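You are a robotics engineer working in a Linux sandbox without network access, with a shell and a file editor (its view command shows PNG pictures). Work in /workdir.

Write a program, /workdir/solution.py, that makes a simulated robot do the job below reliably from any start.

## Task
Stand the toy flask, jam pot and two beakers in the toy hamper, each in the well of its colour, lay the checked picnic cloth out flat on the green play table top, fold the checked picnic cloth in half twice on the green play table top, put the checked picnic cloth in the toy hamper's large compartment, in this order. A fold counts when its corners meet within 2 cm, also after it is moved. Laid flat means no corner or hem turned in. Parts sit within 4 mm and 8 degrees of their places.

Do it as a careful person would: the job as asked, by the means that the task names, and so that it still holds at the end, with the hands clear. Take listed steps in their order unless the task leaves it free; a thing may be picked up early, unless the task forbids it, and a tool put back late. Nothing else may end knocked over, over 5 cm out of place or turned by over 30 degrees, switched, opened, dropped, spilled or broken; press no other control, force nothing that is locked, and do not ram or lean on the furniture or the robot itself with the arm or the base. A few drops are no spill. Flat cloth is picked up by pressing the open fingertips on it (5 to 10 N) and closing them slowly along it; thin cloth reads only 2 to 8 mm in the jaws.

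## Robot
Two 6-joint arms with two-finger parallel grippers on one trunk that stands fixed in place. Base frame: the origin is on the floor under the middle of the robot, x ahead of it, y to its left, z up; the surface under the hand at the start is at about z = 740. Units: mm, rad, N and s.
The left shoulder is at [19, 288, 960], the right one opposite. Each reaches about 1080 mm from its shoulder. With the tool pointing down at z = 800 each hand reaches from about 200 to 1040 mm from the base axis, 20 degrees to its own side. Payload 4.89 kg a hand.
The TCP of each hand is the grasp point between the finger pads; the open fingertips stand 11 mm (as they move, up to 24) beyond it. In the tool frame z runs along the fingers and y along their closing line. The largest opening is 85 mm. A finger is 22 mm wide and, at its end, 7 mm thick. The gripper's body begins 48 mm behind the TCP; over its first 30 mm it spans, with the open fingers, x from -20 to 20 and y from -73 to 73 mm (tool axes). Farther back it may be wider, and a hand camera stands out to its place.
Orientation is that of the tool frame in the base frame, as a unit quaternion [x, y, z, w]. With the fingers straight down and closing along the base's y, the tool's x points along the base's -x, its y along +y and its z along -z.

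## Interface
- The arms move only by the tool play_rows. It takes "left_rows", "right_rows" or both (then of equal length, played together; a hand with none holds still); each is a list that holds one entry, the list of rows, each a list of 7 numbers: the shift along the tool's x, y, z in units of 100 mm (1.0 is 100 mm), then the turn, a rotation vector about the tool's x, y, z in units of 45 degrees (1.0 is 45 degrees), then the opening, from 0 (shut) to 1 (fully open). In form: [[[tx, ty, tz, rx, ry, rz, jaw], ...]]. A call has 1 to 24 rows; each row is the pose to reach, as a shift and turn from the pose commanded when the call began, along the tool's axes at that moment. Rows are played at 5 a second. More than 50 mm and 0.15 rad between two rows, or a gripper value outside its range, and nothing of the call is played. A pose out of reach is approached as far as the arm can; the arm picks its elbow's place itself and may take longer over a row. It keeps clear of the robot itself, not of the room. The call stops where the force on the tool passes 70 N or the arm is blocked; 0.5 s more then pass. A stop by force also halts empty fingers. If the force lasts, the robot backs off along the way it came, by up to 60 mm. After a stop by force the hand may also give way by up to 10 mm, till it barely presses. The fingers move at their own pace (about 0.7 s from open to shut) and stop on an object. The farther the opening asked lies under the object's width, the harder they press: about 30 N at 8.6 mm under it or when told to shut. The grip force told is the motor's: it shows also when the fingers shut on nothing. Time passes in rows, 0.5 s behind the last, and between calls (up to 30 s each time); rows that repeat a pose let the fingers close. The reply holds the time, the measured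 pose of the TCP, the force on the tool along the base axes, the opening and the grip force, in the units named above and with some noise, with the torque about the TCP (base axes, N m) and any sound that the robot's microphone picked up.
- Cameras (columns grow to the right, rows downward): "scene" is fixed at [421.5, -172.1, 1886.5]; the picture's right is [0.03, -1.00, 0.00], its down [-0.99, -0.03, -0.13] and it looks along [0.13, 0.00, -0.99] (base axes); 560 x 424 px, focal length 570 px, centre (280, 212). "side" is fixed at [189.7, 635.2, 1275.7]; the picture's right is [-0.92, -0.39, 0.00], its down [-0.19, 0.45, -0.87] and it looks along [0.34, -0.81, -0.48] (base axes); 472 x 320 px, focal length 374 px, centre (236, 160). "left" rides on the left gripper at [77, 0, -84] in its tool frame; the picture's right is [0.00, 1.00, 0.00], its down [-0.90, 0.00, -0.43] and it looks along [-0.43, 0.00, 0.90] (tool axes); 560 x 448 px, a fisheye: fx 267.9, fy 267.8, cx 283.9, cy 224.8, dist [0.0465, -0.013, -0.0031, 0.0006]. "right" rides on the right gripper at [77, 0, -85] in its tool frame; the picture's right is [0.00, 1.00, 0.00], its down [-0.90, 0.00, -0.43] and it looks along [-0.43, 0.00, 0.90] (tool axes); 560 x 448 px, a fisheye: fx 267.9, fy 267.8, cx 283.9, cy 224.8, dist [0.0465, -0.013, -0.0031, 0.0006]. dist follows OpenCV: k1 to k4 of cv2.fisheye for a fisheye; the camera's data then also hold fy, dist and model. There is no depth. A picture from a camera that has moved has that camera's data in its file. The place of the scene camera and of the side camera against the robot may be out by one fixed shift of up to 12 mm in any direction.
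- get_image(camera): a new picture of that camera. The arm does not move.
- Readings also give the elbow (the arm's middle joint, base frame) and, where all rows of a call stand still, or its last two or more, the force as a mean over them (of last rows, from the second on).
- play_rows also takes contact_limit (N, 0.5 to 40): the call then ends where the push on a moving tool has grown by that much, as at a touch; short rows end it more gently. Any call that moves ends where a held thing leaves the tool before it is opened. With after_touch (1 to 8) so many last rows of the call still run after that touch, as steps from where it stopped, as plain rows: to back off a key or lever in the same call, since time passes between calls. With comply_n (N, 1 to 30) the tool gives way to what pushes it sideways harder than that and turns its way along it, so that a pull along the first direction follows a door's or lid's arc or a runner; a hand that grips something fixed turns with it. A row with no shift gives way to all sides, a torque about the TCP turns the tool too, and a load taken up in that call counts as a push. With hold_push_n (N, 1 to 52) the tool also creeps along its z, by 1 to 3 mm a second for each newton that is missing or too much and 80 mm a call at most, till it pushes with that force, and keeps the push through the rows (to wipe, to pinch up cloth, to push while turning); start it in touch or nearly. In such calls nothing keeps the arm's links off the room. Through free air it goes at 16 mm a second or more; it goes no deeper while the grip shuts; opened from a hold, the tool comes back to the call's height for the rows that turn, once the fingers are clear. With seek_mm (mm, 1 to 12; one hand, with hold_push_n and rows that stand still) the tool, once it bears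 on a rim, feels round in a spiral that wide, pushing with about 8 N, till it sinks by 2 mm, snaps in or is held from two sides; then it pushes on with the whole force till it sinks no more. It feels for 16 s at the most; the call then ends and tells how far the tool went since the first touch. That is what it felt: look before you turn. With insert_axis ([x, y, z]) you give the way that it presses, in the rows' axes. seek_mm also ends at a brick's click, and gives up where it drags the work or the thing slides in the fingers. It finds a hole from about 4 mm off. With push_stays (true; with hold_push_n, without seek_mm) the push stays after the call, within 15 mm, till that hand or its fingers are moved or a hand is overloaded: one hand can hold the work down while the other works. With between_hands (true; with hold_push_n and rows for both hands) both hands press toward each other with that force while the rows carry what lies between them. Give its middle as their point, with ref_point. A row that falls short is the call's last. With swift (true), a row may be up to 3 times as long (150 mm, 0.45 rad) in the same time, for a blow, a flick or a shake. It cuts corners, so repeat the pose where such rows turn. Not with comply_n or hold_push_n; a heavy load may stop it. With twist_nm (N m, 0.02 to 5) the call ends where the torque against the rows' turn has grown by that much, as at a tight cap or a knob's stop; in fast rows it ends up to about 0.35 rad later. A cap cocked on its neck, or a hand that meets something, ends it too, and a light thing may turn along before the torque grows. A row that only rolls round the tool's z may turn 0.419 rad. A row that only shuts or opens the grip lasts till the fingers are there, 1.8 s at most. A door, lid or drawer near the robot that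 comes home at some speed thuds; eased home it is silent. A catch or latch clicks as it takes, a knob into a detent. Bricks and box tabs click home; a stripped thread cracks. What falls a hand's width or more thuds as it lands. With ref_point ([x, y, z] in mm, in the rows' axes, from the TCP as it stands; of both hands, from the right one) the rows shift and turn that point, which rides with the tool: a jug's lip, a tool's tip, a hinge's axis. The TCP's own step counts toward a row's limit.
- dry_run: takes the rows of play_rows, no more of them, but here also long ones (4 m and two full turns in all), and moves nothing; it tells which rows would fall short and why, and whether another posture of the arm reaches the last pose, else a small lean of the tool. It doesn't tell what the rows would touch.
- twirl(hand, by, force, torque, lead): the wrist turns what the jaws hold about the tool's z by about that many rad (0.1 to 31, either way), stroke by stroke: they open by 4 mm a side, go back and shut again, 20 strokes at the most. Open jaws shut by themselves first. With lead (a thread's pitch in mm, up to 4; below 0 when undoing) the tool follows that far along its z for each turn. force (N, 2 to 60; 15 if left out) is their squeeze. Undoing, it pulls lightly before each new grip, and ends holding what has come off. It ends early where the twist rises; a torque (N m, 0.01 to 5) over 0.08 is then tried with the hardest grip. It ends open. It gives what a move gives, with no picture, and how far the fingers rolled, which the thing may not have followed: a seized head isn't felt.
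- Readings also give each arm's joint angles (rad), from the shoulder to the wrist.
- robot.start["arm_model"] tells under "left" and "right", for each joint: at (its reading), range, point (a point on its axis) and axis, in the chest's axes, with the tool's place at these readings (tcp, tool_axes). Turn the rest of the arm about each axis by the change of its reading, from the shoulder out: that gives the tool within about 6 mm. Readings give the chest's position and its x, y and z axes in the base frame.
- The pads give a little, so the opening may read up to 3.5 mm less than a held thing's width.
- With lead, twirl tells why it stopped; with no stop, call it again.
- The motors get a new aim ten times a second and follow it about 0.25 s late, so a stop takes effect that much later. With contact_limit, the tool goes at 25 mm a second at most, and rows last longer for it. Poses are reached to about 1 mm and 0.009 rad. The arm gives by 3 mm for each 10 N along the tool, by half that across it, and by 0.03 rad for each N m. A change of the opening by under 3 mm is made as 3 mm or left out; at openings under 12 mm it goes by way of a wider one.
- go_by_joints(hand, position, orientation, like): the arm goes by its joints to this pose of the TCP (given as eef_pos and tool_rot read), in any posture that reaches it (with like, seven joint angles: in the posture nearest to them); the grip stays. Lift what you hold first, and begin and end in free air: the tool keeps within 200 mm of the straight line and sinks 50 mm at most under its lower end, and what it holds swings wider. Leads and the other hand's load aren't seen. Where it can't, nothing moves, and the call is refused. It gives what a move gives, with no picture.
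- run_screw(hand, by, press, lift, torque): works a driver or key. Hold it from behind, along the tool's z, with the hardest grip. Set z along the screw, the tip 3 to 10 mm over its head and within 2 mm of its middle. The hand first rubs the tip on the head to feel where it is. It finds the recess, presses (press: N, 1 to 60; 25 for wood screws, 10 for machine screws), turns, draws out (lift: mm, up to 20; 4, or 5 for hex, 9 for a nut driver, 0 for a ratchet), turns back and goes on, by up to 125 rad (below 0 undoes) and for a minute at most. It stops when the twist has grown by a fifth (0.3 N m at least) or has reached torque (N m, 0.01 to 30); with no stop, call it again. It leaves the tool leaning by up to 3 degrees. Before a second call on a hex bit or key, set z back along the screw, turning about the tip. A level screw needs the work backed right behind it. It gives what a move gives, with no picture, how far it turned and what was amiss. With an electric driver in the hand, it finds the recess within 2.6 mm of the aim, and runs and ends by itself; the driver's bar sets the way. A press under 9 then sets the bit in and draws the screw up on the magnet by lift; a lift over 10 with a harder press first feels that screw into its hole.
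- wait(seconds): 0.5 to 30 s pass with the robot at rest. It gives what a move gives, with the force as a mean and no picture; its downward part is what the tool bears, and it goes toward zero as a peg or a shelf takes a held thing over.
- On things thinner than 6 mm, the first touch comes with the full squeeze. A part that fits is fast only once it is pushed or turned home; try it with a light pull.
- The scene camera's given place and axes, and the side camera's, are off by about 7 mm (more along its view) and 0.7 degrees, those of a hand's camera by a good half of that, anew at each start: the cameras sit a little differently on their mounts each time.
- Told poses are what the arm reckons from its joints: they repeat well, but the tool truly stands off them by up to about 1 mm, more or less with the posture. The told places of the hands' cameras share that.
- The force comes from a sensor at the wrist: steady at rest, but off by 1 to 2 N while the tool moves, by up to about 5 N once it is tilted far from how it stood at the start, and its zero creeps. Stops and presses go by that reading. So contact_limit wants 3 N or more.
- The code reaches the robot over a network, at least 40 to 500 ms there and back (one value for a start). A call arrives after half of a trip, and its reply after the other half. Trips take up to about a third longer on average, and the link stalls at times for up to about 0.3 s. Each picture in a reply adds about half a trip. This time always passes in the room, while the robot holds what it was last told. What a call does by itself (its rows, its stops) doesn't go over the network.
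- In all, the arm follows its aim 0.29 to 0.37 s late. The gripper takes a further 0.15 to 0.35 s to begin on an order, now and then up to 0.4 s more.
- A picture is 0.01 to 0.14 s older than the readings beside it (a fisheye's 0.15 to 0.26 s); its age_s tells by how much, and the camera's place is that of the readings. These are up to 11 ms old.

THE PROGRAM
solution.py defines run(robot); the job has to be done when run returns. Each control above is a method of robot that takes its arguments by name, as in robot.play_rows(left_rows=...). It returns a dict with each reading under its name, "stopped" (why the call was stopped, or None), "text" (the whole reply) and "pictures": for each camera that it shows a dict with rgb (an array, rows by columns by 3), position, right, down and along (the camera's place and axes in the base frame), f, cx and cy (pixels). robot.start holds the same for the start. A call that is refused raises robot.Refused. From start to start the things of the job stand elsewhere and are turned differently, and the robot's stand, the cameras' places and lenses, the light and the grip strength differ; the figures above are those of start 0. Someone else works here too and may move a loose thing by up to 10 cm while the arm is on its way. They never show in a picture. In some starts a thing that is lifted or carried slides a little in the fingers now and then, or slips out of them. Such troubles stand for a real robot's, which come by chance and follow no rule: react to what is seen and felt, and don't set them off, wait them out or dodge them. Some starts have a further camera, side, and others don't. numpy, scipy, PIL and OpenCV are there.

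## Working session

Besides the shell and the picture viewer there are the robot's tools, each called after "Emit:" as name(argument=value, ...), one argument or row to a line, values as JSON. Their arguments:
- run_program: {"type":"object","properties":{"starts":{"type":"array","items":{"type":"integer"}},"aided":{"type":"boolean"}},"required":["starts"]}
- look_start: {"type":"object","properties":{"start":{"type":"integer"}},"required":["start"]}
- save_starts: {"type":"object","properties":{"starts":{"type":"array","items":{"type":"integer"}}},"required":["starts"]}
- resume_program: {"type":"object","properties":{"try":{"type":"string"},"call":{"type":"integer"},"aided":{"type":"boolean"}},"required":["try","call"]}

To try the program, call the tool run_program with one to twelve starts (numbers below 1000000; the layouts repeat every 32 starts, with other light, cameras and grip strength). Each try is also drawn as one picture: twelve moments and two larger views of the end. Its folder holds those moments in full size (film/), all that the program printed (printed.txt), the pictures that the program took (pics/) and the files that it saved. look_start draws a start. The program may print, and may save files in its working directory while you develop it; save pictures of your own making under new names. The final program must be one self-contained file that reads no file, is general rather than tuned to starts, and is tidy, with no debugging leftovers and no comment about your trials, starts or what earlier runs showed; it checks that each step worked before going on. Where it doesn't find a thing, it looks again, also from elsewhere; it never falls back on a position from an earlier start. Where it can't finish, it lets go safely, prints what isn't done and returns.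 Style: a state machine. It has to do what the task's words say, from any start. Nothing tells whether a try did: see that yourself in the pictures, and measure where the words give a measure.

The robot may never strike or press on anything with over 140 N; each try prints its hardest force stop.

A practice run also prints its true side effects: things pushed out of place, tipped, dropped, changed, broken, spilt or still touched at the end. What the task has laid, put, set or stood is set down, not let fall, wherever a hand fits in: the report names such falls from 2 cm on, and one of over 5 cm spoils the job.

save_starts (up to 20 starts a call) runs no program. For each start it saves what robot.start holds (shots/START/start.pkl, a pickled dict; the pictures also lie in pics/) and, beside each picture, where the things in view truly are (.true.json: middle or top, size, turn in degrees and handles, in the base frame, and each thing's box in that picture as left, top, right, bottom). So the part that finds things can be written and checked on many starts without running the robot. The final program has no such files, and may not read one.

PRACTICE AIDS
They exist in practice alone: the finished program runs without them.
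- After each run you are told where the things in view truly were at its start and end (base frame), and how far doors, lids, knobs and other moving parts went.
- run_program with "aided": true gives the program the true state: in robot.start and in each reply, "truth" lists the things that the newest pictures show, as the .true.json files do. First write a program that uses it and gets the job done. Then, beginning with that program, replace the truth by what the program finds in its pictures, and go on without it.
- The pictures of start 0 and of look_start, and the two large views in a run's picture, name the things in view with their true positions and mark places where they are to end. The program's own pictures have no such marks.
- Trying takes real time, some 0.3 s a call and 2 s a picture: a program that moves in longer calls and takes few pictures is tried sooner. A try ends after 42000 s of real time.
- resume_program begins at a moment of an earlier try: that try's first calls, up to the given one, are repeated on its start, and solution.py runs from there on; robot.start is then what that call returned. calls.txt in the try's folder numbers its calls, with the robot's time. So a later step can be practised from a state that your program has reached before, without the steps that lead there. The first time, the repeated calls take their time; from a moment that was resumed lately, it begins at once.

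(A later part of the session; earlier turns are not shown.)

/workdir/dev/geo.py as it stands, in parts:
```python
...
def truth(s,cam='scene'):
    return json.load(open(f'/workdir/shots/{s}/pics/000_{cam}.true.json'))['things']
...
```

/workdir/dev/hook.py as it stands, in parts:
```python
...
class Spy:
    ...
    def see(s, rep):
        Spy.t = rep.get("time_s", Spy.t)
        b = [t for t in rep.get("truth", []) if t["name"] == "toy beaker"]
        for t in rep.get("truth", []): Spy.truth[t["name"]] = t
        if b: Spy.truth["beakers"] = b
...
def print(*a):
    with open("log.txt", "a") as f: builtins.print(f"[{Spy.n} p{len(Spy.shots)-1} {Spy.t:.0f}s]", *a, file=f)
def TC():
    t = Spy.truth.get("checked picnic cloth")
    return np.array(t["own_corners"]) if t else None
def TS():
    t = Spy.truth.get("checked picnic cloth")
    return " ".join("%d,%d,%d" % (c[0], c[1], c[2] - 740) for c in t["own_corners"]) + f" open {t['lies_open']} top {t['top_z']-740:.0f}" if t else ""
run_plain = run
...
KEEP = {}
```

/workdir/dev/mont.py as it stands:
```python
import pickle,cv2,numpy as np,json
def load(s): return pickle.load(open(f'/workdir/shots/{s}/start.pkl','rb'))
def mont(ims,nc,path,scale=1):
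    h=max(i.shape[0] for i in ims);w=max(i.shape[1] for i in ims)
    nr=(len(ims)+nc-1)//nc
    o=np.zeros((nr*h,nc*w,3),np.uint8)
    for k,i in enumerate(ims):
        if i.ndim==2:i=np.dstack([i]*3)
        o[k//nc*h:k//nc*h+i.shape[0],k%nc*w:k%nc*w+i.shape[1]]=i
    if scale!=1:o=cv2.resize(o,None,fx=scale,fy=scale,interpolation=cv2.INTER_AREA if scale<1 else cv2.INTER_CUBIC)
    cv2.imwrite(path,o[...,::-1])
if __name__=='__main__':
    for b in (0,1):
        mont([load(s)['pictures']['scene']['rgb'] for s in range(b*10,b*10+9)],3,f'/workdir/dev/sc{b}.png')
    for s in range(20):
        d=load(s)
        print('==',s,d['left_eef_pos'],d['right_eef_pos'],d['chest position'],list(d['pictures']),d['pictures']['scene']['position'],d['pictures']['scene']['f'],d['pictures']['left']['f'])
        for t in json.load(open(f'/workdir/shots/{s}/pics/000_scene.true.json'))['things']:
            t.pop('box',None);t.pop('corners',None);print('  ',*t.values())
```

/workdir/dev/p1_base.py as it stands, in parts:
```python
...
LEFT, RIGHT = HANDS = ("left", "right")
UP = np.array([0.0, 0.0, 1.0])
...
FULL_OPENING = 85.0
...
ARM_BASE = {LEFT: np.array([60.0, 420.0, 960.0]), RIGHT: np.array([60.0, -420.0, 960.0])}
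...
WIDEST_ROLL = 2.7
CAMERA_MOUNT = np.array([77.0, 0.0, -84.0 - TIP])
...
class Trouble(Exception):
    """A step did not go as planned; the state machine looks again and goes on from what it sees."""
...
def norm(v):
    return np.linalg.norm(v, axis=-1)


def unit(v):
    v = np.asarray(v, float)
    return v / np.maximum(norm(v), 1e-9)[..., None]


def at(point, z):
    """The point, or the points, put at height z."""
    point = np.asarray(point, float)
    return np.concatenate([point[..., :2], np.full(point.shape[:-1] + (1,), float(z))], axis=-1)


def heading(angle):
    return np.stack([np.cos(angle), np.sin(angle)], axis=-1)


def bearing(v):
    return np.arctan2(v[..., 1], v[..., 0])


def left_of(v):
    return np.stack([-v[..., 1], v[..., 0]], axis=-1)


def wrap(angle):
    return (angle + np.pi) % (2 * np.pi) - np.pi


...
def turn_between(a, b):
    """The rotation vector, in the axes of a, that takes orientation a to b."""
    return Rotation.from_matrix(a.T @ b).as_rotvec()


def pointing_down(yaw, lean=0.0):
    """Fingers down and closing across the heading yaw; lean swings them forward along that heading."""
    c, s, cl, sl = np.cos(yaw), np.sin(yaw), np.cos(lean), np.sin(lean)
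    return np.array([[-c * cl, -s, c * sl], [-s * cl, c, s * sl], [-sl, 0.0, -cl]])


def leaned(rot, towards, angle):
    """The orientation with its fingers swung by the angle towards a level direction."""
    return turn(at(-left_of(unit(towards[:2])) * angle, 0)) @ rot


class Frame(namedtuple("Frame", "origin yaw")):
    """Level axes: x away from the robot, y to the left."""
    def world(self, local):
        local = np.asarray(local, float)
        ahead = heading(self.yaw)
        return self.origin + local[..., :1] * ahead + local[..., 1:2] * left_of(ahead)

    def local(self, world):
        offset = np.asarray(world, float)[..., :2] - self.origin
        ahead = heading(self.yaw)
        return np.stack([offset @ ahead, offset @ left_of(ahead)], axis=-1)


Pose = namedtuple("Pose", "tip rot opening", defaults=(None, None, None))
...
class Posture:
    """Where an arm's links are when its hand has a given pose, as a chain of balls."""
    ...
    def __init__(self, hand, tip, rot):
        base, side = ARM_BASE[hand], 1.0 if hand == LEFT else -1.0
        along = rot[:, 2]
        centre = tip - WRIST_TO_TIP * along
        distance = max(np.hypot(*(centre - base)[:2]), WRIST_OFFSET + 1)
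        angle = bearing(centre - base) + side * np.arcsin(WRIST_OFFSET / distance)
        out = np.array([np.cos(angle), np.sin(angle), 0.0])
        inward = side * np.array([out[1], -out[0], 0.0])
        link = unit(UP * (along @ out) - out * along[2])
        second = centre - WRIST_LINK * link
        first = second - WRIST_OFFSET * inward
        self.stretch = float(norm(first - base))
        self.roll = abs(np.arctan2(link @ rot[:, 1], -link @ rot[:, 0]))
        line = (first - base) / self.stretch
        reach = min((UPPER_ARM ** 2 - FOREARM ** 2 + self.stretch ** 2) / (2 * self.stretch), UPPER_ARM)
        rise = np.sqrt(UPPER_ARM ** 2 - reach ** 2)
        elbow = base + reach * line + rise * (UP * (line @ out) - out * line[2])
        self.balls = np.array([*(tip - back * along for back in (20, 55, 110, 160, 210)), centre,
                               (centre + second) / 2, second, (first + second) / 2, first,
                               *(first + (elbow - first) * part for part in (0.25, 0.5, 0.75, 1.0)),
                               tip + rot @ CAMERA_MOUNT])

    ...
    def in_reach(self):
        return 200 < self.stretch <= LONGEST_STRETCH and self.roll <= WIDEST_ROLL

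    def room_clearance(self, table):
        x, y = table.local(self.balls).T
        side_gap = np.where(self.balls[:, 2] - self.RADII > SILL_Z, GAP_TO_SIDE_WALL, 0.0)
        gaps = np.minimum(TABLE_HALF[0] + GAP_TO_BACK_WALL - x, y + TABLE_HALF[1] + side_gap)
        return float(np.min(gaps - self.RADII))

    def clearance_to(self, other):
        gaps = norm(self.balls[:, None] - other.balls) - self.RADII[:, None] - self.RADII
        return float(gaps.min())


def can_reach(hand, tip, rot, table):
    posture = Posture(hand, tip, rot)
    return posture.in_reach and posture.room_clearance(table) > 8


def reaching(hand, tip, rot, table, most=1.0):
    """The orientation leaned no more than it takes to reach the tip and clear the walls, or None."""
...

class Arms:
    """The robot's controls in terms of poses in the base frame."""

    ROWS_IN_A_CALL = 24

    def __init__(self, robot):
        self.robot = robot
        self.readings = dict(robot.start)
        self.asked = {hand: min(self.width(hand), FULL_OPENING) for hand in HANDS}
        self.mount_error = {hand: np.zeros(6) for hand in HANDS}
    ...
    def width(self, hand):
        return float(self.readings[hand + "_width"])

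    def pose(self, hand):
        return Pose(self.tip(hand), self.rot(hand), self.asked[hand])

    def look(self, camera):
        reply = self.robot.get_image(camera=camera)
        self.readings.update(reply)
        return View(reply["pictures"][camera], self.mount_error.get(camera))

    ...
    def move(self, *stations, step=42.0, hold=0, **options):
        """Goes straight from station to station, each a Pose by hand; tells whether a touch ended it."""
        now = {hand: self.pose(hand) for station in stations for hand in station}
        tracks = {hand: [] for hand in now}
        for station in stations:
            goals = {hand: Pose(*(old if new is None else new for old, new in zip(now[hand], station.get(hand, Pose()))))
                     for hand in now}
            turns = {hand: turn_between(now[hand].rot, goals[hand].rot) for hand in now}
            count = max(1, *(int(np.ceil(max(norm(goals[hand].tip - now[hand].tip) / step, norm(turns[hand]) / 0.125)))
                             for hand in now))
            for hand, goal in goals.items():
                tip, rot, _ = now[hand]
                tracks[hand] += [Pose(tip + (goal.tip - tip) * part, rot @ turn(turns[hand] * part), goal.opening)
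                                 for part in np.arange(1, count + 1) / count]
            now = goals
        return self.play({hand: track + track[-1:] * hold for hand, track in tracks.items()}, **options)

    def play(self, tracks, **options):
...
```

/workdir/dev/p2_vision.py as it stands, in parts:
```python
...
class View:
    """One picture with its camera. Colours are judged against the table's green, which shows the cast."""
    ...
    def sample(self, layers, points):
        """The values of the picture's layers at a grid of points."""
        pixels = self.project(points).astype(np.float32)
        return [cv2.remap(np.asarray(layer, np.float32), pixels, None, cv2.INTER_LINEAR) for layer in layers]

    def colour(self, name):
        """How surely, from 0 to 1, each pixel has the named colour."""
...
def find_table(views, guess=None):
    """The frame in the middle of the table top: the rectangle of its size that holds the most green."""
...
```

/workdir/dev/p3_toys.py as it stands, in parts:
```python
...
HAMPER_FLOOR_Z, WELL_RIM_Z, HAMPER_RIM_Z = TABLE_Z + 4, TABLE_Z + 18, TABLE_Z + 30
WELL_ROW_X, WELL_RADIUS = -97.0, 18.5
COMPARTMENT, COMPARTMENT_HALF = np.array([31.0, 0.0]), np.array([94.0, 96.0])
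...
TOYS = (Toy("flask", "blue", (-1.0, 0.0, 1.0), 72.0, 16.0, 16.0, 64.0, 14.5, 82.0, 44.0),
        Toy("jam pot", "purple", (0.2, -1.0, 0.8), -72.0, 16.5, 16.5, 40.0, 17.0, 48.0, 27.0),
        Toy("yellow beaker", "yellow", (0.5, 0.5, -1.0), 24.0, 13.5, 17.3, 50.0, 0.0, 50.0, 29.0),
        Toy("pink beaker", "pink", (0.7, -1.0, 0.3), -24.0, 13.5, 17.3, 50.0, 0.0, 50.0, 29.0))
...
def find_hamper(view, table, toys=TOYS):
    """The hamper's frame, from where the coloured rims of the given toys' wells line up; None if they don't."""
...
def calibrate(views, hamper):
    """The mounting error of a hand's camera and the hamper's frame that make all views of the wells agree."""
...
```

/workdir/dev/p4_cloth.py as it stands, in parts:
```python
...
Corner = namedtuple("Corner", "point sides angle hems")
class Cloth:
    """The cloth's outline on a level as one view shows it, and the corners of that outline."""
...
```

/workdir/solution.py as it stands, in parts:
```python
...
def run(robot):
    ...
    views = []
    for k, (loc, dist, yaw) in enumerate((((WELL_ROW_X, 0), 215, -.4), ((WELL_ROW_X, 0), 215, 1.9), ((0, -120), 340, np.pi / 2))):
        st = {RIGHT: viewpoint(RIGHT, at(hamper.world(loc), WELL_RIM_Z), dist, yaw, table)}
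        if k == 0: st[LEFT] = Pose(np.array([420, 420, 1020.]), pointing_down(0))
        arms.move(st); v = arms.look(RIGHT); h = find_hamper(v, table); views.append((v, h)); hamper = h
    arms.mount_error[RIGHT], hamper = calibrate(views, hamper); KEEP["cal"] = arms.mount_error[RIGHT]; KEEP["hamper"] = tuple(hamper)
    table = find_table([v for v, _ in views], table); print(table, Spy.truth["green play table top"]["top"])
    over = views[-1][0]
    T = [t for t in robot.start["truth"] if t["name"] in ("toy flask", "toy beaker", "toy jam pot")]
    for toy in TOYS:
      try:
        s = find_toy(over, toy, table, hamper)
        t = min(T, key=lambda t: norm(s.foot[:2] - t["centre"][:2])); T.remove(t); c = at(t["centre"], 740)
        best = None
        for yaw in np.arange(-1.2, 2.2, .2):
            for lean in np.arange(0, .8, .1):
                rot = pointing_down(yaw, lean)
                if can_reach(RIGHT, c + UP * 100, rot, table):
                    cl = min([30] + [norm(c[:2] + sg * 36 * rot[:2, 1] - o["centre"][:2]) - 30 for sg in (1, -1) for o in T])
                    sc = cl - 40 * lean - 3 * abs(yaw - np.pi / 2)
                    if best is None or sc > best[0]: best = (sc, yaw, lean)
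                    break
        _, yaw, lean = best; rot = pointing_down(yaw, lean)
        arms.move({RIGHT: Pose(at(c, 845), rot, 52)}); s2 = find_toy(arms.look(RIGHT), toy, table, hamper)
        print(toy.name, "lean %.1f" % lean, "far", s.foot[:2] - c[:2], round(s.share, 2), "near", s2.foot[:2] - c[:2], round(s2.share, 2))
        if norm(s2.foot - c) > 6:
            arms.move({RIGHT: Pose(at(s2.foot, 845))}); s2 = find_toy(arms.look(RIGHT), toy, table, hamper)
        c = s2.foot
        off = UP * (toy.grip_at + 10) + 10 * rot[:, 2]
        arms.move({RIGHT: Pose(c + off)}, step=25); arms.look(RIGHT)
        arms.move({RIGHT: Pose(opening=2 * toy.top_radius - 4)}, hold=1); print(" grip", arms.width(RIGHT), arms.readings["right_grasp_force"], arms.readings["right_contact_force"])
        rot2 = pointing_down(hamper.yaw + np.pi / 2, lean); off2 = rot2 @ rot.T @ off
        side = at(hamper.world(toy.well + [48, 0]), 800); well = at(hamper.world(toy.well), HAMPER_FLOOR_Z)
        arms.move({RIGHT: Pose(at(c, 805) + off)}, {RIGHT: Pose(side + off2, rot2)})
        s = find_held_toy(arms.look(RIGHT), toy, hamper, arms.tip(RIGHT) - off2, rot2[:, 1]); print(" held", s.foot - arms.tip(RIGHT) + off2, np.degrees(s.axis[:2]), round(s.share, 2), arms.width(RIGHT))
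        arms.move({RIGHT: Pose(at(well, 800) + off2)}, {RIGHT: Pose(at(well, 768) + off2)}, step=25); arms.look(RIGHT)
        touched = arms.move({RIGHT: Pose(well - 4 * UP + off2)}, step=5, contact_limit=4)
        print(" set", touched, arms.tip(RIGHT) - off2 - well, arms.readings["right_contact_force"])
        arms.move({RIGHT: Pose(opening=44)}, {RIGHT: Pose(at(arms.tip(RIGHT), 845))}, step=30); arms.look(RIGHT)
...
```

View /workdir/dev/m.png

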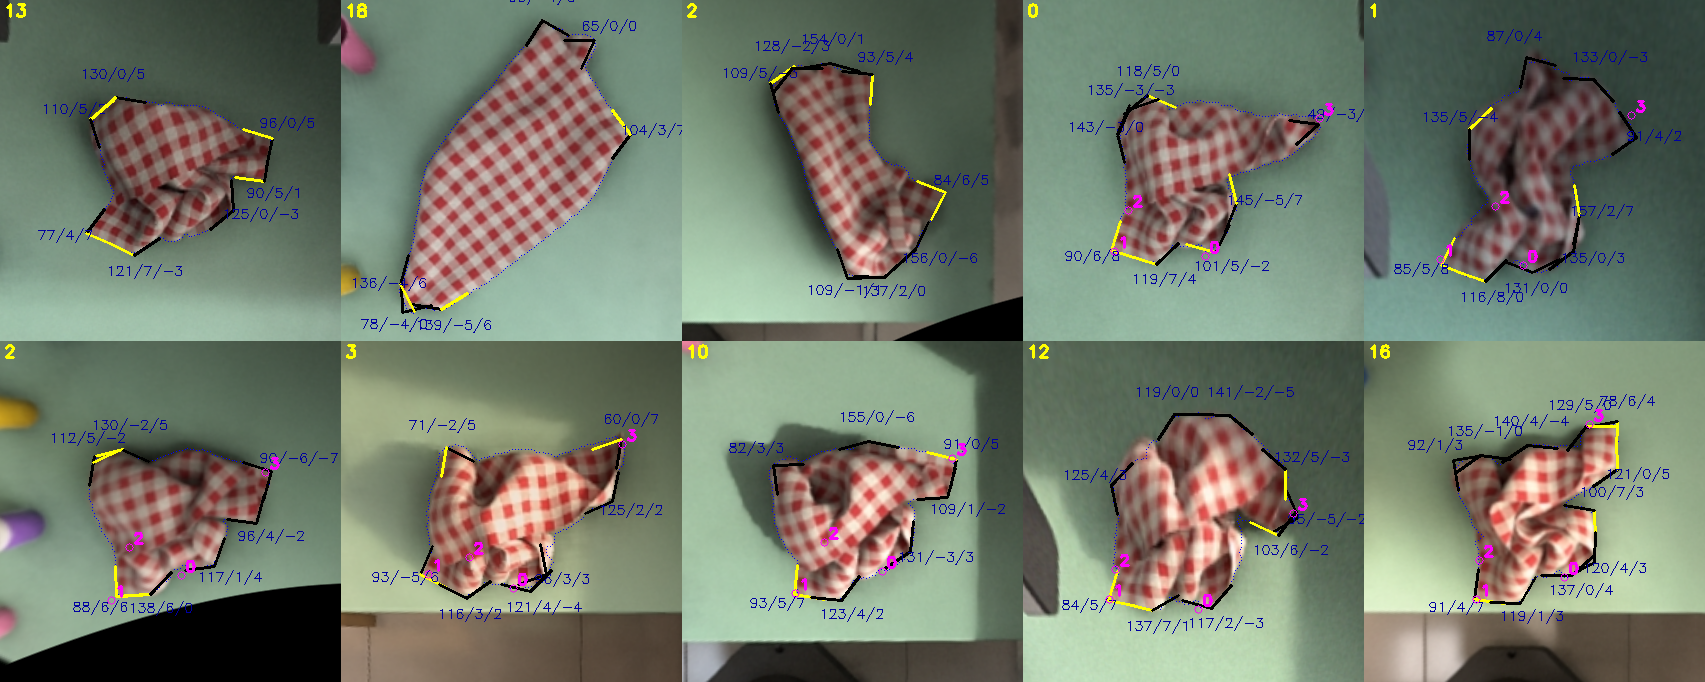

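```bash
cd /workdir/dev; python3 - <<'EOF'
from mont import load
from geo import truth
import numpy as np
L={}
for s in list(range(34))+[46,47,78,79]:
    d=load(s); T={}
    for c in ('scene','left','right'):
        for t in truth(s,c): T[t['name']]=t
    h=T['toy hamper']['centre']
    L[s]=[round(v) for v in d['right_eef_pos'][:2]]
    if s<32: print(s,int(h[0]),int(h[1]),int(np.hypot(h[0]-170+305-60,h[1]-125-420)),'S' if 'side' in d['pictures'] else '-',end=' | ')
print([(L[a],L[a%32]) for a in (32,33,46,47,78,79)])
print([L[s] for s in range(32)])
EOF
```

```text
0 600 83 817 S | 1 750 33 970 S | 2 500 83 737 S | 3 650 33 887 S | 4 800 83 989 S | 5 750 -17 998 S | 6 750 33 970 S | 7 800 83 989 S | 8 600 83 817 S | 9 700 83 902 S | 10 600 83 817 S | 11 750 33 970 S | 12 700 -17 957 S | 13 600 83 817 S | 14 650 -167 1016 S | 15 850 33 1057 S | 16 650 83 859 S | 17 700 83 902 S | 18 600 83 817 S | 19 600 83 817 S | 20 750 83 945 S | 21 650 83 859 S | 22 500 83 737 S | 23 650 33 887 S | 24 500 -117 876 S | 25 650 33 887 S | 26 650 33 887 S | 27 600 83 817 S | 28 500 83 737 S | 29 700 83 902 S | 30 600 -17 878 S | 31 600 -17 878 S | [([503, -329], [513, -346]), ([606, -403], [495, -436]), ([413, -485], [455, -590]), ([493, -368], [522, -396]), ([444, -520], [455, -590]), ([472, -392], [522, -396])]
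[[513, -346], [495, -436], [654, -446], [523, -450], [618, -437], [467, -371], [504, -360], [641, -349], [521, -481], [607, -440], [617, -406], [578, -368], [465, -463], [514, -438], [455, -590], [522, -396], [629, -401], [610, -365], [532, -362], [578, -357], [525, -360], [540, -320], [455, -392], [602, -480], [386, -552], [578, -492], [504, -483], [538, -358], [654, -435], [601, -484], [450, -476], [442, -496]]
```

```bash
cd /workdir/dev; cat > e5.py <<'EOF'

POS = np.array([[513, -346], [495, -436], [654, -446], [523, -450], [618, -437], [467, -371], [504, -360], [641, -349], [521, -481], [607, -440], [617, -406], [578, -368], [465, -463], [514, -438], [455, -590], [522, -396], [629, -401], [610, -365], [532, -362], [578, -357], [525, -360], [540, -320], [455, -392], [602, -480], [386, -552], [578, -492], [504, -483], [538, -358], [654, -435], [601, -484], [450, -476], [442, -496]])
ORDER = [0, 2, 3, 8, 9, 10, 13, 16, 18, 22, 1, 5]
def viewpoint(hand, target, distance, yaw, table, aim=-0.1):
    for angle in np.arange(0, 0.95, 0.1):
        rot = leaned(pointing_down(yaw), target - ARM_BASE[hand], angle)
        tip = target - distance * rot @ unit([aim, 0, 1]) - rot @ CAMERA_MOUNT
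        if can_reach(hand, tip, rot, table): return Pose(tip, rot, FULL_OPENING)
    raise Trouble("no viewpoint")

class X:
    def __init__(s, robot):
        s.arms = Arms(robot); s.robot = robot
        lay = int(norm(POS - robot.start["right_eef_pos"][:2]).argmin()); s.k = ORDER.index(lay) if lay in ORDER else 0
        s.L = 290.
    def F(s, h): return np.array(s.arms.readings[h + "_contact_force"])
    def side(s, tag): s.arms.look("side"); print(tag, TS())
    def setup(s):
        arms = s.arms
        V = {c: View(p) for c, p in s.robot.start["pictures"].items() if c != "side"}
        table = find_table(V.values()); hamper = find_hamper(V["left"], table); views = []
        for k, (loc, dist, yaw) in enumerate((((WELL_ROW_X, 0), 215, -.4), ((WELL_ROW_X, 0), 215, 1.9), ((0, -60), 340, np.pi / 2))):
            st = {RIGHT: viewpoint(RIGHT, at(hamper.world(loc), WELL_RIM_Z), dist, yaw, table)}
            if k == 0: st[LEFT] = Pose(np.array([420, 420, 1020.]), pointing_down(0))
            arms.move(st); v = arms.look(RIGHT); hamper = find_hamper(v, table); views.append((v, hamper))
        arms.mount_error[RIGHT], s.hamper = calibrate(views, hamper); KEEP["cal"] = arms.mount_error[RIGHT]; KEEP["hamper"] = tuple(s.hamper)
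        s.table = Frame(s.hamper.origin + [75, -268], 0.); s.where = s.table.world([-50, -150])
    def toys(s):
        arms, table, hamper = s.arms, s.table, s.hamper
        arms.move({RIGHT: viewpoint(RIGHT, at(hamper.world((20, -180)), 760), 330, np.pi / 2, table, -.42)}); over = arms.look(RIGHT)
        T = [t for t in Spy.shots[-1]["truth"] if t["name"] in ("toy flask", "toy beaker", "toy jam pot")]
        for toy in TOYS:
            C = [t for t in T if t["name"][4:] in toy.name]
            t = max(C, key=lambda t: over.sample([cv2.blur(over.colour(toy.colour), (15, 15))], np.array([[t["centre"]]]))[0][0, 0]); T.remove(t); c = at(t["centre"], 740)
            for i in range(3):
                best = None
                for yaw in np.arange(-1.2, 2.2, .2):
                    for lean in np.arange(0, .8, .1):
                        rot = pointing_down(yaw, lean)
                        if can_reach(RIGHT, c + UP * 100, rot, table) and can_reach(RIGHT, c + UP * 20, rot, table):
                            cl = min([30] + [norm(c[:2] + sg * 36 * rot[:2, 1] - o["centre"][:2]) - 30 for sg in (1, -1) for o in T])
                            sc = cl - 40 * lean - 3 * abs(yaw - np.pi / 2)
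                            if best is None or sc > best[0]: best = (sc, yaw, lean)
                            break
                _, yaw, lean = best; rot = pointing_down(yaw, lean)
                arms.move({RIGHT: Pose(at(c, 845), rot, 52)}); arms.look(RIGHT)
                now = [o for o in Spy.shots[-1]["truth"] if o["name"] == t["name"] and all(norm(np.array(o["centre"]) - q["centre"]) > 5 for q in T) and abs(o["centre"][1] - hamper.origin[1]) > 100]
                c2 = at(min(now, key=lambda o: norm(o["centre"] - c))["centre"], 740) if now else c
                if norm(c2 - c) < 2: break
                print("moved", toy.name, c2 - c); c = c2
            off = UP * (toy.grip_at + 10) + 10 * rot[:, 2]
            try:
                arms.move({RIGHT: Pose(c + off)}, {RIGHT: Pose()}, {RIGHT: Pose(opening=2 * toy.top_radius - 5)}, step=25, hold=1); w = arms.width(RIGHT); arms.look(RIGHT)
                rot2 = pointing_down(hamper.yaw + np.pi / 2, lean); off2 = rot2 @ rot.T @ off
                side = at(hamper.world(toy.well + [48, 0]), 800); well = at(hamper.world(toy.well), HAMPER_FLOOR_Z)
                arms.move({RIGHT: Pose(at(c, 805) + off)}, {RIGHT: Pose(side + off2, rot2)}); arms.look(RIGHT)
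                arms.move({RIGHT: Pose(at(well, 800) + off2)}, {RIGHT: Pose(at(well, 764) + off2)}, step=25)
                touched = arms.move({RIGHT: Pose(well - 4 * UP + off2)}, step=5, contact_limit=4)
                print(toy.name, "lean %.1f" % lean, w, arms.readings["right_grasp_force"], "set", touched, arms.tip(RIGHT) - off2 - well, s.F(RIGHT))
                if (arms.tip(RIGHT) - off2 - well)[2] > 4:
                    arms.move({RIGHT: Pose()}, hold=3, hold_push_n=8, seek_mm=5); print(" seek", arms.tip(RIGHT) - off2 - well, s.F(RIGHT))
            except Trouble as e: print("TROUBLE", e)
            arms.move({RIGHT: Pose(opening=46)}, {RIGHT: Pose(at(arms.tip(RIGHT), 845))}, step=30)
        arms.move({RIGHT: viewpoint(RIGHT, at(hamper.world((WELL_ROW_X, 0)), WELL_RIM_Z), 240, 0, table, -.4)}); arms.look(RIGHT)
    def survey(s, tag):
        arms = s.arms
        for i in range(2):
            park = Pose(at(s.hamper.world([-230, 130]), 1000), pointing_down(-.8))
            arms.move({LEFT: park, RIGHT: viewpoint(RIGHT, at(s.where, 740), 440, 0.1, s.table)})
            c = Cloth(arms.look(RIGHT), s.table); s.where = c.centre
            if c.whole: break
        print(tag, TS(), "area", int(c.area)); return c
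    def clear(s, hand, tip, rot):
        p = Posture(hand, tip, rot); loc = np.column_stack([s.hamper.local(p.balls), p.balls[:, 2]])
        gaps = [norm(np.maximum(np.abs(loc - m) - h, 0)) - p.RADII for m, h in (((0, 0, 740), (130, 100, 30)), ((-97, 0, 740), (18, 90, 55)), ((-97, 72, 740), (17, 17, 87)))]
        return p.in_reach and p.room_clearance(s.table) > 8 and np.min(gaps) > 5
    def grips(s, hand, point, inward, along, insets=(6, 12), want=None, free=True):
        """Pinch poses by rising cost."""
        out = []
        for cost, n, e, a, b in ((0, inward, along, *insets), (.5, unit(inward + along), along * 0, 14, 0), (.9, along, inward, *insets))[:3 if free else 1]:
            for yaw in bearing(n) + np.array([1, -1]) * np.pi / 2:
                for lean in np.arange(0, .75, .1):
                    rot = pointing_down(yaw, lean); tip = at(point + a * n + b * e, 745 + 11 * np.sin(lean))
                    if s.clear(hand, tip, rot) and s.clear(hand, tip + 60 * UP, rot):
                        out.append((cost + lean + (0 if want is None else .4 * abs(wrap(yaw - want))), Pose(tip, rot), yaw, lean))
        return sorted(out, key=lambda g: g[0])
    def pinch(s, poses, w=30, push=6):
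        arms = s.arms
        arms.move({h: Pose(at(p.tip, 850), reaching(h, at(p.tip, 850), p.rot, s.table), w) for h, p in poses.items()}, {h: Pose(p.tip + 40 * UP, p.rot) for h, p in poses.items()}, poses, hold=1)
        arms.play({h: [arms.pose(h)._replace(opening=j) for j in [w] * 4 + list(np.arange(w - 6, 11, -6)) + [0] * 3] for h in poses}, hold_push_n=push)
        print(" pinched", [(arms.width(h), arms.readings[h + "_grasp_force"], round(arms.tip(h)[2] - 740, 1), round(s.F(h)[2], 1)) for h in poses])
        return all(arms.width(h) > .8 for h in poses)
    def release(s, hands, away=(0, 0), w=30):
        arms = s.arms; away = at(away, 0)
        arms.move({h: Pose(opening=w) for h in hands}, hold=1)
        arms.move({h: Pose(arms.tip(h) + away + 8 * UP) for h in hands}, {h: Pose(arms.tip(h) + away + 50 * UP) for h in hands}, {h: s.air(h, at(arms.tip(h) + away, 860), arms.rot(h)) for h in hands}, step=25)
    def air(s, h, tip, rot):
        r = reaching(h, tip, rot, s.table, 1.3)
        if r is None: raise Trouble(f"{h} cannot reach {tip}")
        return Pose(tip, r)
    def kite(s, c, corner):
        arms = s.arms
        end = s.hamper.world([-125, -165]); u = unit(np.array([-.42, 1.]))
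        G = sorted((g for a, b in permutations(corner.sides) for g in s.grips(RIGHT, corner.point, unit(b - a * (a @ b)), a, want=1.2, free=False)), key=lambda g: g[0])
        if not s.pinch({RIGHT: G[0][1]}): return s.release([RIGHT])
        rot = pointing_down(np.clip(1.2 + wrap(G[0][2] - 1.2) + (0, -1.2, 1.2)[s.k % 3], -1.5, 2.0))
        arms.move({RIGHT: s.air(RIGHT, at(c.centre, 950), G[0][1].rot)}, {RIGHT: s.air(RIGHT, at(end - 450 * u, 1150), rot)}, hold=2); s.side(" hung")
        arms.move({RIGHT: s.air(RIGHT, at(end - 40 * u, 770), rot)}, {RIGHT: s.air(RIGHT, at(end, 750), rot)}, step=32)
        s.release([RIGHT], 12 * u)
    def spread(s, c, P, Q):
        arms = s.arms; plans = []
        for a, b in ((P, Q), (Q, P)):
            e = unit(b.point - a.point); n = left_of(e) * np.sign(left_of(e) @ (c.centre - a.point)); swing = wrap(-np.pi / 2 - bearing(e))
            def inset(k, e):
                # keep the finger on the cloth at narrow corners
                return (6, 12) if k.angle > 1.2 else (3, 18)
            for gl in s.grips(LEFT, a.point, n, e, inset(a, e), bearing(e))[:12]:
                for gr in s.grips(RIGHT, b.point, n, -e, inset(b, -e), bearing(-e))[:12]:
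                    plans.append((gl[0] + gr[0] + .5 * abs(swing), gl, gr, swing))
        for cost, gl, gr, swing in sorted(plans, key=lambda p: p[0]):
            if abs(swing) < 2.0 and Posture(LEFT, *gl[1][:2]).clearance_to(Posture(RIGHT, *gr[1][:2])) > 25: break
        else: print(" no plan"); return False
        print(" spread", P.point, Q.point, "swing %.1f" % swing, "yaw/lean", np.round([gl[2:], gr[2:]], 1).tolist())
        if not s.pinch({LEFT: gl[1], RIGHT: gr[1]}): arms.look(LEFT); arms.look(RIGHT); s.release(HANDS); return True
        span = norm(arms.tip(LEFT) - arms.tip(RIGHT)); mid = (arms.tip(LEFT) + arms.tip(RIGHT))[:2] / 2; e0 = bearing(arms.tip(RIGHT) - arms.tip(LEFT)); swing = wrap(-np.pi / 2 - e0)
        end = s.hamper.world([-135, -290])
        def two(m, z, sp, part=1.):
            e = heading(e0 + swing * part)
            return {h: s.air(h, at(m + sg * e * sp / 2, z), pointing_down(g[2] + part * wrap(sg * np.pi / 2 * (1 if abs(wrap(g[2] + swing - sg * np.pi / 2)) < 1.7 else -1) - g[2] - swing) + swing * part, g[3] * (1 - part))) for h, sg, g in ((LEFT, -1, gl), (RIGHT, 1, gr))}
        top = end + [340, 0]; H = 740 + s.L + 45
        arms.move(two(mid, 850, span * .95, 0), *(two(mid + (top - mid) * p, 850 + (H - 850) * min(1, 1.5 * p), span * .92, p) for p in (.33, .66, 1)), step=38, hold=2)
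        t = arms.move(two(top, H, max(span, s.L) + 50), step=3, contact_limit=3.5); sp = norm(arms.tip(LEFT) - arms.tip(RIGHT))
        print(" span %.0f -> %.0f" % (span, sp), t, s.F(LEFT), s.F(RIGHT), arms.width(LEFT), arms.width(RIGHT)); s.side(" taut")
        sp -= 10
        arms.move(two(top, H - 20, sp), two(end + [190, 0], 900, sp), two(end + [45, 0], 772, sp), two(end, 750, sp), step=30)
        arms.look(RIGHT); s.release(HANDS, (-12, 0)); return True
    def flatten(s):
        for i in range(7):
            c = s.survey("S%d" % i); tc = TC()
            sides = [norm(tc[j] - tc[j - 1]) for j in range(4)]
            if Spy.truth["checked picnic cloth"]["lies_open"] > .96: print("FLAT", np.round(sides)); return c
            ids = [next((j for j in range(4) if norm(k.point - tc[j, :2]) < 17), None) for k in c.corners]
            print("  corners", [(j, int(np.degrees(k.angle)), int(10 * k.hems[0]), int(10 * k.hems[1])) for j, k in zip(ids, c.corners)])
            pairs = []
            for (j, a), (m, b) in combinations(zip(ids, c.corners), 2):
                d = norm(a.point - b.point)
                if j is not None and m is not None and (j - m) % 2 and d > 150: pairs.append((abs(a.angle - 1.57) + abs(b.angle - 1.57), a, b))
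                elif (j is None) != (m is None) and .75 * s.L < d < 1.22 * s.L: pairs.append((3 + abs(d / s.L - 1), a, b))
            try:
                if not any(s.spread(c, a, b) for _, a, b in sorted(pairs, key=lambda p: p[0])):
                    s.kite(c, min(c.corners, key=lambda k: norm(k.point - tc[:, :2]).min() + 20 * abs(k.angle - 1.57) + (0 if i else .2 * norm(k.point - tc[1, :2]))))
            except Trouble as e:
                print("TROUBLE", e); s.side(" tr"); s.arms.move({h: Pose(opening=40) for h in HANDS}); s.release(HANDS)
    def fold(s, pts, tgt, yaws, ins, w, hgt, tilt=0.):
        arms = s.arms; u = unit(tgt[RIGHT] - pts[RIGHT])
        for i in range(2):
            poses = {h: s.grips(h, pts[h], u, u * 0, (ins, 0), yaws[h], False)[0][1] for h in pts}
            if tilt: poses = {h: Pose(p.tip + 3 * UP, leaned(p.rot, u, tilt)) for h, p in poses.items()}
            if s.pinch(poses, w): break
            arms.look(RIGHT); s.release(list(pts)); ins += 6
        arms.look(RIGHT); print(" held", TS())
        D = np.mean([norm(tgt[h] - pts[h]) for h in pts]); st = {h: arms.pose(h) for h in pts}
        arms.move(*({h: s.air(h, st[h].tip + (at(tgt[h] - u * 14, st[h].tip[2] + 12) - st[h].tip) * (1 - np.cos(t)) / 2 + UP * D * hgt * np.sin(t), st[h].rot) for h in pts} for t in np.linspace(0, np.pi, 17)[1:]))
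        s.side(" over"); arms.look(RIGHT); s.release(list(pts), u * 14)
    def folds(s):
        arms, k = s.arms, s.k; c = TC()[:, :2]
        near = sorted(np.argsort(c[:, 0])[:2], key=lambda i: -c[i, 1]); far = sorted(np.argsort(c[:, 0])[2:], key=lambda i: -c[i, 1])
        u = unit(c[far].mean(0) - c[near].mean(0)); v = left_of(u); a = bearing(u)
        ins, w, tilt = [(6, 30, 0), (14, 36, 0), (6, 36, .12)][k % 3]; print("variant", k, ins, w, tilt)
        if k % 4 == 3: s.fold({RIGHT: c[near].mean(0)}, {RIGHT: c[far].mean(0)}, {RIGHT: a + np.pi / 2}, ins, w, .25)
        else: s.fold({LEFT: c[near[0]] - v * 25, RIGHT: c[near[1]] + v * 25}, {LEFT: c[far[0]] - v * 25, RIGHT: c[far[1]] + v * 25}, {LEFT: a - np.pi / 2, RIGHT: a + np.pi / 2}, ins, w, .3)
        s.survey("fold1"); c = TC()[:, :2]; print("ERR1", (c[near] - c[far]).tolist())
        S = norm(c[far[0]] - c[far[1]]); v = unit(c[far[0]] - c[far[1]]); u = -left_of(v); a = bearing(u)
        s.fold({RIGHT: c[far[1]] - u * S * .23}, {RIGHT: c[far[0]] - u * S * .23}, {RIGHT: a}, ins, w + 6, .3, tilt)
        s.survey("fold2"); c = TC()[:, :2]; print("ERR2", (c - c[far[0]]).tolist())
        q = c[far[0]]; comp = s.hamper.world(COMPARTMENT)
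        if k % 2: n = -v; p = q - u * S * .23 + n * 8; e = np.array([0, 1.]); end = comp + e * 62; ln = 135
        else: n = -unit(u + v); p = q + n * 22; e = unit(np.array([1, 1.])); end = comp + e * 78; ln = 170
        yaw = bearing(n) + np.pi / 2; rot = leaned(pointing_down(yaw), n, .14)
        s.pinch({RIGHT: Pose(at(p, 752), rot)}, 48); arms.look(RIGHT)
        rot2 = pointing_down(bearing(-e) + np.pi / 2); A = lambda p, z, r: {RIGHT: s.air(RIGHT, at(p, z), r)}
        arms.move(A(p + n * ln * .4, 740 + ln * .7, rot), A(p + n * ln * .8, 800 + ln, rot), A(end - e * ln, 830 + ln, rot2), step=30, hold=2); s.side(" carried")
        arms.move(A(end - e * ln, 755 + ln, rot2), A(end - e * ln * .4, 750 + ln * .65, rot2), A(end, 762, rot2), step=20); s.side(" in")
        s.release([RIGHT], e * 5, 26); arms.move({RIGHT: viewpoint(RIGHT, at(comp, 750), 260, 0, s.table)}); arms.look(RIGHT); s.side("end"); c = TC()[:, :2]; print("ERR3", (c - c[far[0]]).tolist())

def run(robot):
    x = X(robot); x.setup(); x.toys()
    if x.flatten(): x.folds()
EOF
cat > fake.py <<'EOF'
# crude offline robot: perfect motion, canned pictures; only to shake out coding errors
import numpy as np,pickle,json,glob
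from scipy.spatial.transform import Rotation as R
class Fake:
    class Refused(Exception): pass
    def __init__(s,start):
        s.start=pickle.load(open(f'/workdir/shots/{start}/start.pkl','rb')); s.st={k:v for k,v in s.start.items() if k!='pictures'}; s.st.update(text='',stopped=None); s.rows=0
    def play_rows(s,**kw):
        for h in ('left','right'):
            if h+'_rows' in kw:
                rows=np.array(kw[h+'_rows'][0]); assert 1<=len(rows)<=24
                d=np.diff(np.vstack([np.zeros(7),rows]),axis=0)
                rs=R.from_rotvec(np.vstack([np.zeros(3),rows[:,3:6]])*np.pi/4)
                if np.linalg.norm(d[:,:3],axis=1).max()>.5 or (rs[:-1].inv()*rs[1:]).magnitude().max()>.15 or rows[:,6].min()<0 or rows[:,6].max()>1: raise s.Refused('step')
                r=R.from_quat(s.st[h+'_tool_rot']); s.st[h+'_eef_pos']=np.array(s.st[h+'_eef_pos'])+r.apply(rows[-1,:3]*100)
                s.st[h+'_tool_rot']=(r*rs[-1]).as_quat(); s.st[h+'_width']=max(2.,rows[-1,6]*85)
        s.st['time_s']+=len(rows)/5+.8
        return dict(s.st)
    def wait(s,seconds): return dict(s.st)
    def get_image(s,camera): return dict(s.st,pictures=s.start['pictures'],truth=s.truth)
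EOF
cat p1_base.py p2_vision.py p3_toys.py p4_cloth.py e5.py hook.py > ../solution.py
cat > t2.py <<'EOF'
import os,json,sys
exec(open('/workdir/solution.py').read())
from fake import Fake; from geo import truth, loadpic
os.chdir('/tmp')
for st in (18,1,5,2):
    open('log.txt','w'); f=Fake(st); f.truth=list({(t['name'],str(t.get('centre'))):t for c in ('scene','left','right') for t in truth(st,c)}.values()); f.start['truth']=f.truth
    x=X(Spy(f)); x.hamper=Frame(np.array(Spy.truth['toy hamper']['centre'][:2]),0.); x.table=Frame(x.hamper.origin+[75,-268],0.); x.where=x.table.world([-50,-150])
    x.toys(); c=x.survey('a'); x.kite(c,min(c.corners,key=lambda k:norm(k.point-TC()[1,:2])))
    A=x.hamper.world([-125,-165]); c.centre=A+[80,-200]
    x.spread(c,Corner(A,None,.8,None),Corner(A+[20,-300],None,1.9,None))
    try: x.spread(c,Corner(A,None,.8,None),Corner(A+[280,-50],None,1.57,None))
    except Trouble as e: print('T',e)
    [t for t in f.truth if 'own_corners' in t and 'checked' in t['name']][0]['own_corners']=[at(A+d+[-10,20],742) for d in ([0,0],[290,0],[290,-290],[0,-290])]; x.survey('b')
    x.folds(); builtins.print(st,[l[:90] for l in open('log.txt') if any(w in l for w in ('spread','TROU','plan','ERR3','T '))])
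EOF
time python3 t2.py
```

```text
18 ['[49 p15 75s]  spread [475. -82.] [ 495. -382.] swing -0.1 yaw/lean [[-1.5, 0.0], [1.6, 0.0', '[58 p17 97s]  spread [475. -82.] [ 755. -132.] swing -1.4 yaw/lean [[-0.2, 0.0], [-4.1, 0.', '[101 p33 178s] ERR3 [[-290.0, 0.0], [0.0, 0.0], [0.0, -290.0], [-290.0, -290.0]]\n']
1 ['[150 p49 77s]  spread [ 625. -132.] [ 645. -432.] swing -0.1 yaw/lean [[-1.5, 0.0], [1.6, ', '[159 p51 101s]  spread [ 625. -132.] [ 905. -182.] swing -1.4 yaw/lean [[-0.2, 0.0], [-4.1', '[202 p67 182s] ERR3 [[-290.0, 0.0], [0.0, 0.0], [0.0, -290.0], [-290.0, -290.0]]\n']
5 ['[251 p83 74s]  spread [ 625. -182.] [ 645. -482.] swing -0.1 yaw/lean [[-1.5, 0.0], [1.6, ', '[260 p85 97s]  spread [ 625. -182.] [ 905. -232.] swing -1.4 yaw/lean [[-0.2, 0.0], [-4.1,', '[303 p101 175s] ERR3 [[-290.0, 0.0], [0.0, 0.0], [0.0, -290.0], [-290.0, -290.0]]\n']
2 ['[352 p117 75s]  spread [375. -82.] [ 395. -382.] swing -0.1 yaw/lean [[-1.5, 0.0], [1.6, 0', '[361 p119 98s]  spread [375. -82.] [ 655. -132.] swing -1.4 yaw/lean [[-0.2, 0.0], [-4.1, ', '[404 p135 176s] ERR3 [[-290.0, 0.0], [0.0, 0.0], [0.0, -290.0], [-290.0, -290.0]]\n']
real	0m7.448s
user	0m9.415s
sys	0m0.334s
```

```bash
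cd /workdir/dev; python3 - <<'EOF'
s=open('p1_base.py').read()
s=s.replace("self.roll = abs(np.arctan2(link @ rot[:, 1], -link @ rot[:, 0]))","self.roll = np.arctan2(link @ rot[:, 1], -link @ rot[:, 0])").replace("and self.roll <= WIDEST_ROLL","and abs(self.roll) <= WIDEST_ROLL")
s=s.replace("turns = {hand: turn_between(now[hand].rot, goals[hand].rot) for hand in now}","turns = {hand: wrist_turn(hand, now[hand], goals[hand]) for hand in now}")
s=s.replace('''class Arms:
''','''def wrist_turn(hand, start, goal):
    """The turn from one pose to the other, taken the way round that the wrist's range allows."""
    vector = turn_between(start.rot, goal.rot)
    roll = Posture(hand, goal.tip, goal.rot).roll - Posture(hand, start.tip, start.rot).roll
    return vector - 2 * np.pi * unit(vector) if abs(roll - vector[2]) > 4 and norm(vector) > 0.5 else vector


class Arms:
''')
open('p1_base.py','w').write(s)
EOF
cat p1_base.py p2_vision.py p3_toys.py p4_cloth.py e5.py hook.py > ../solution.py; python3 t2.py | cut -c1-60
```

```text
18 ['[49 p15 75s]  spread [475. -82.] [ 495. -382.] swing -0
1 ['[150 p49 77s]  spread [ 625. -132.] [ 645. -432.] swing 
5 ['[251 p83 74s]  spread [ 625. -182.] [ 645. -482.] swing 
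2 ['[352 p117 75s]  spread [375. -82.] [ 395. -382.] swing -
```

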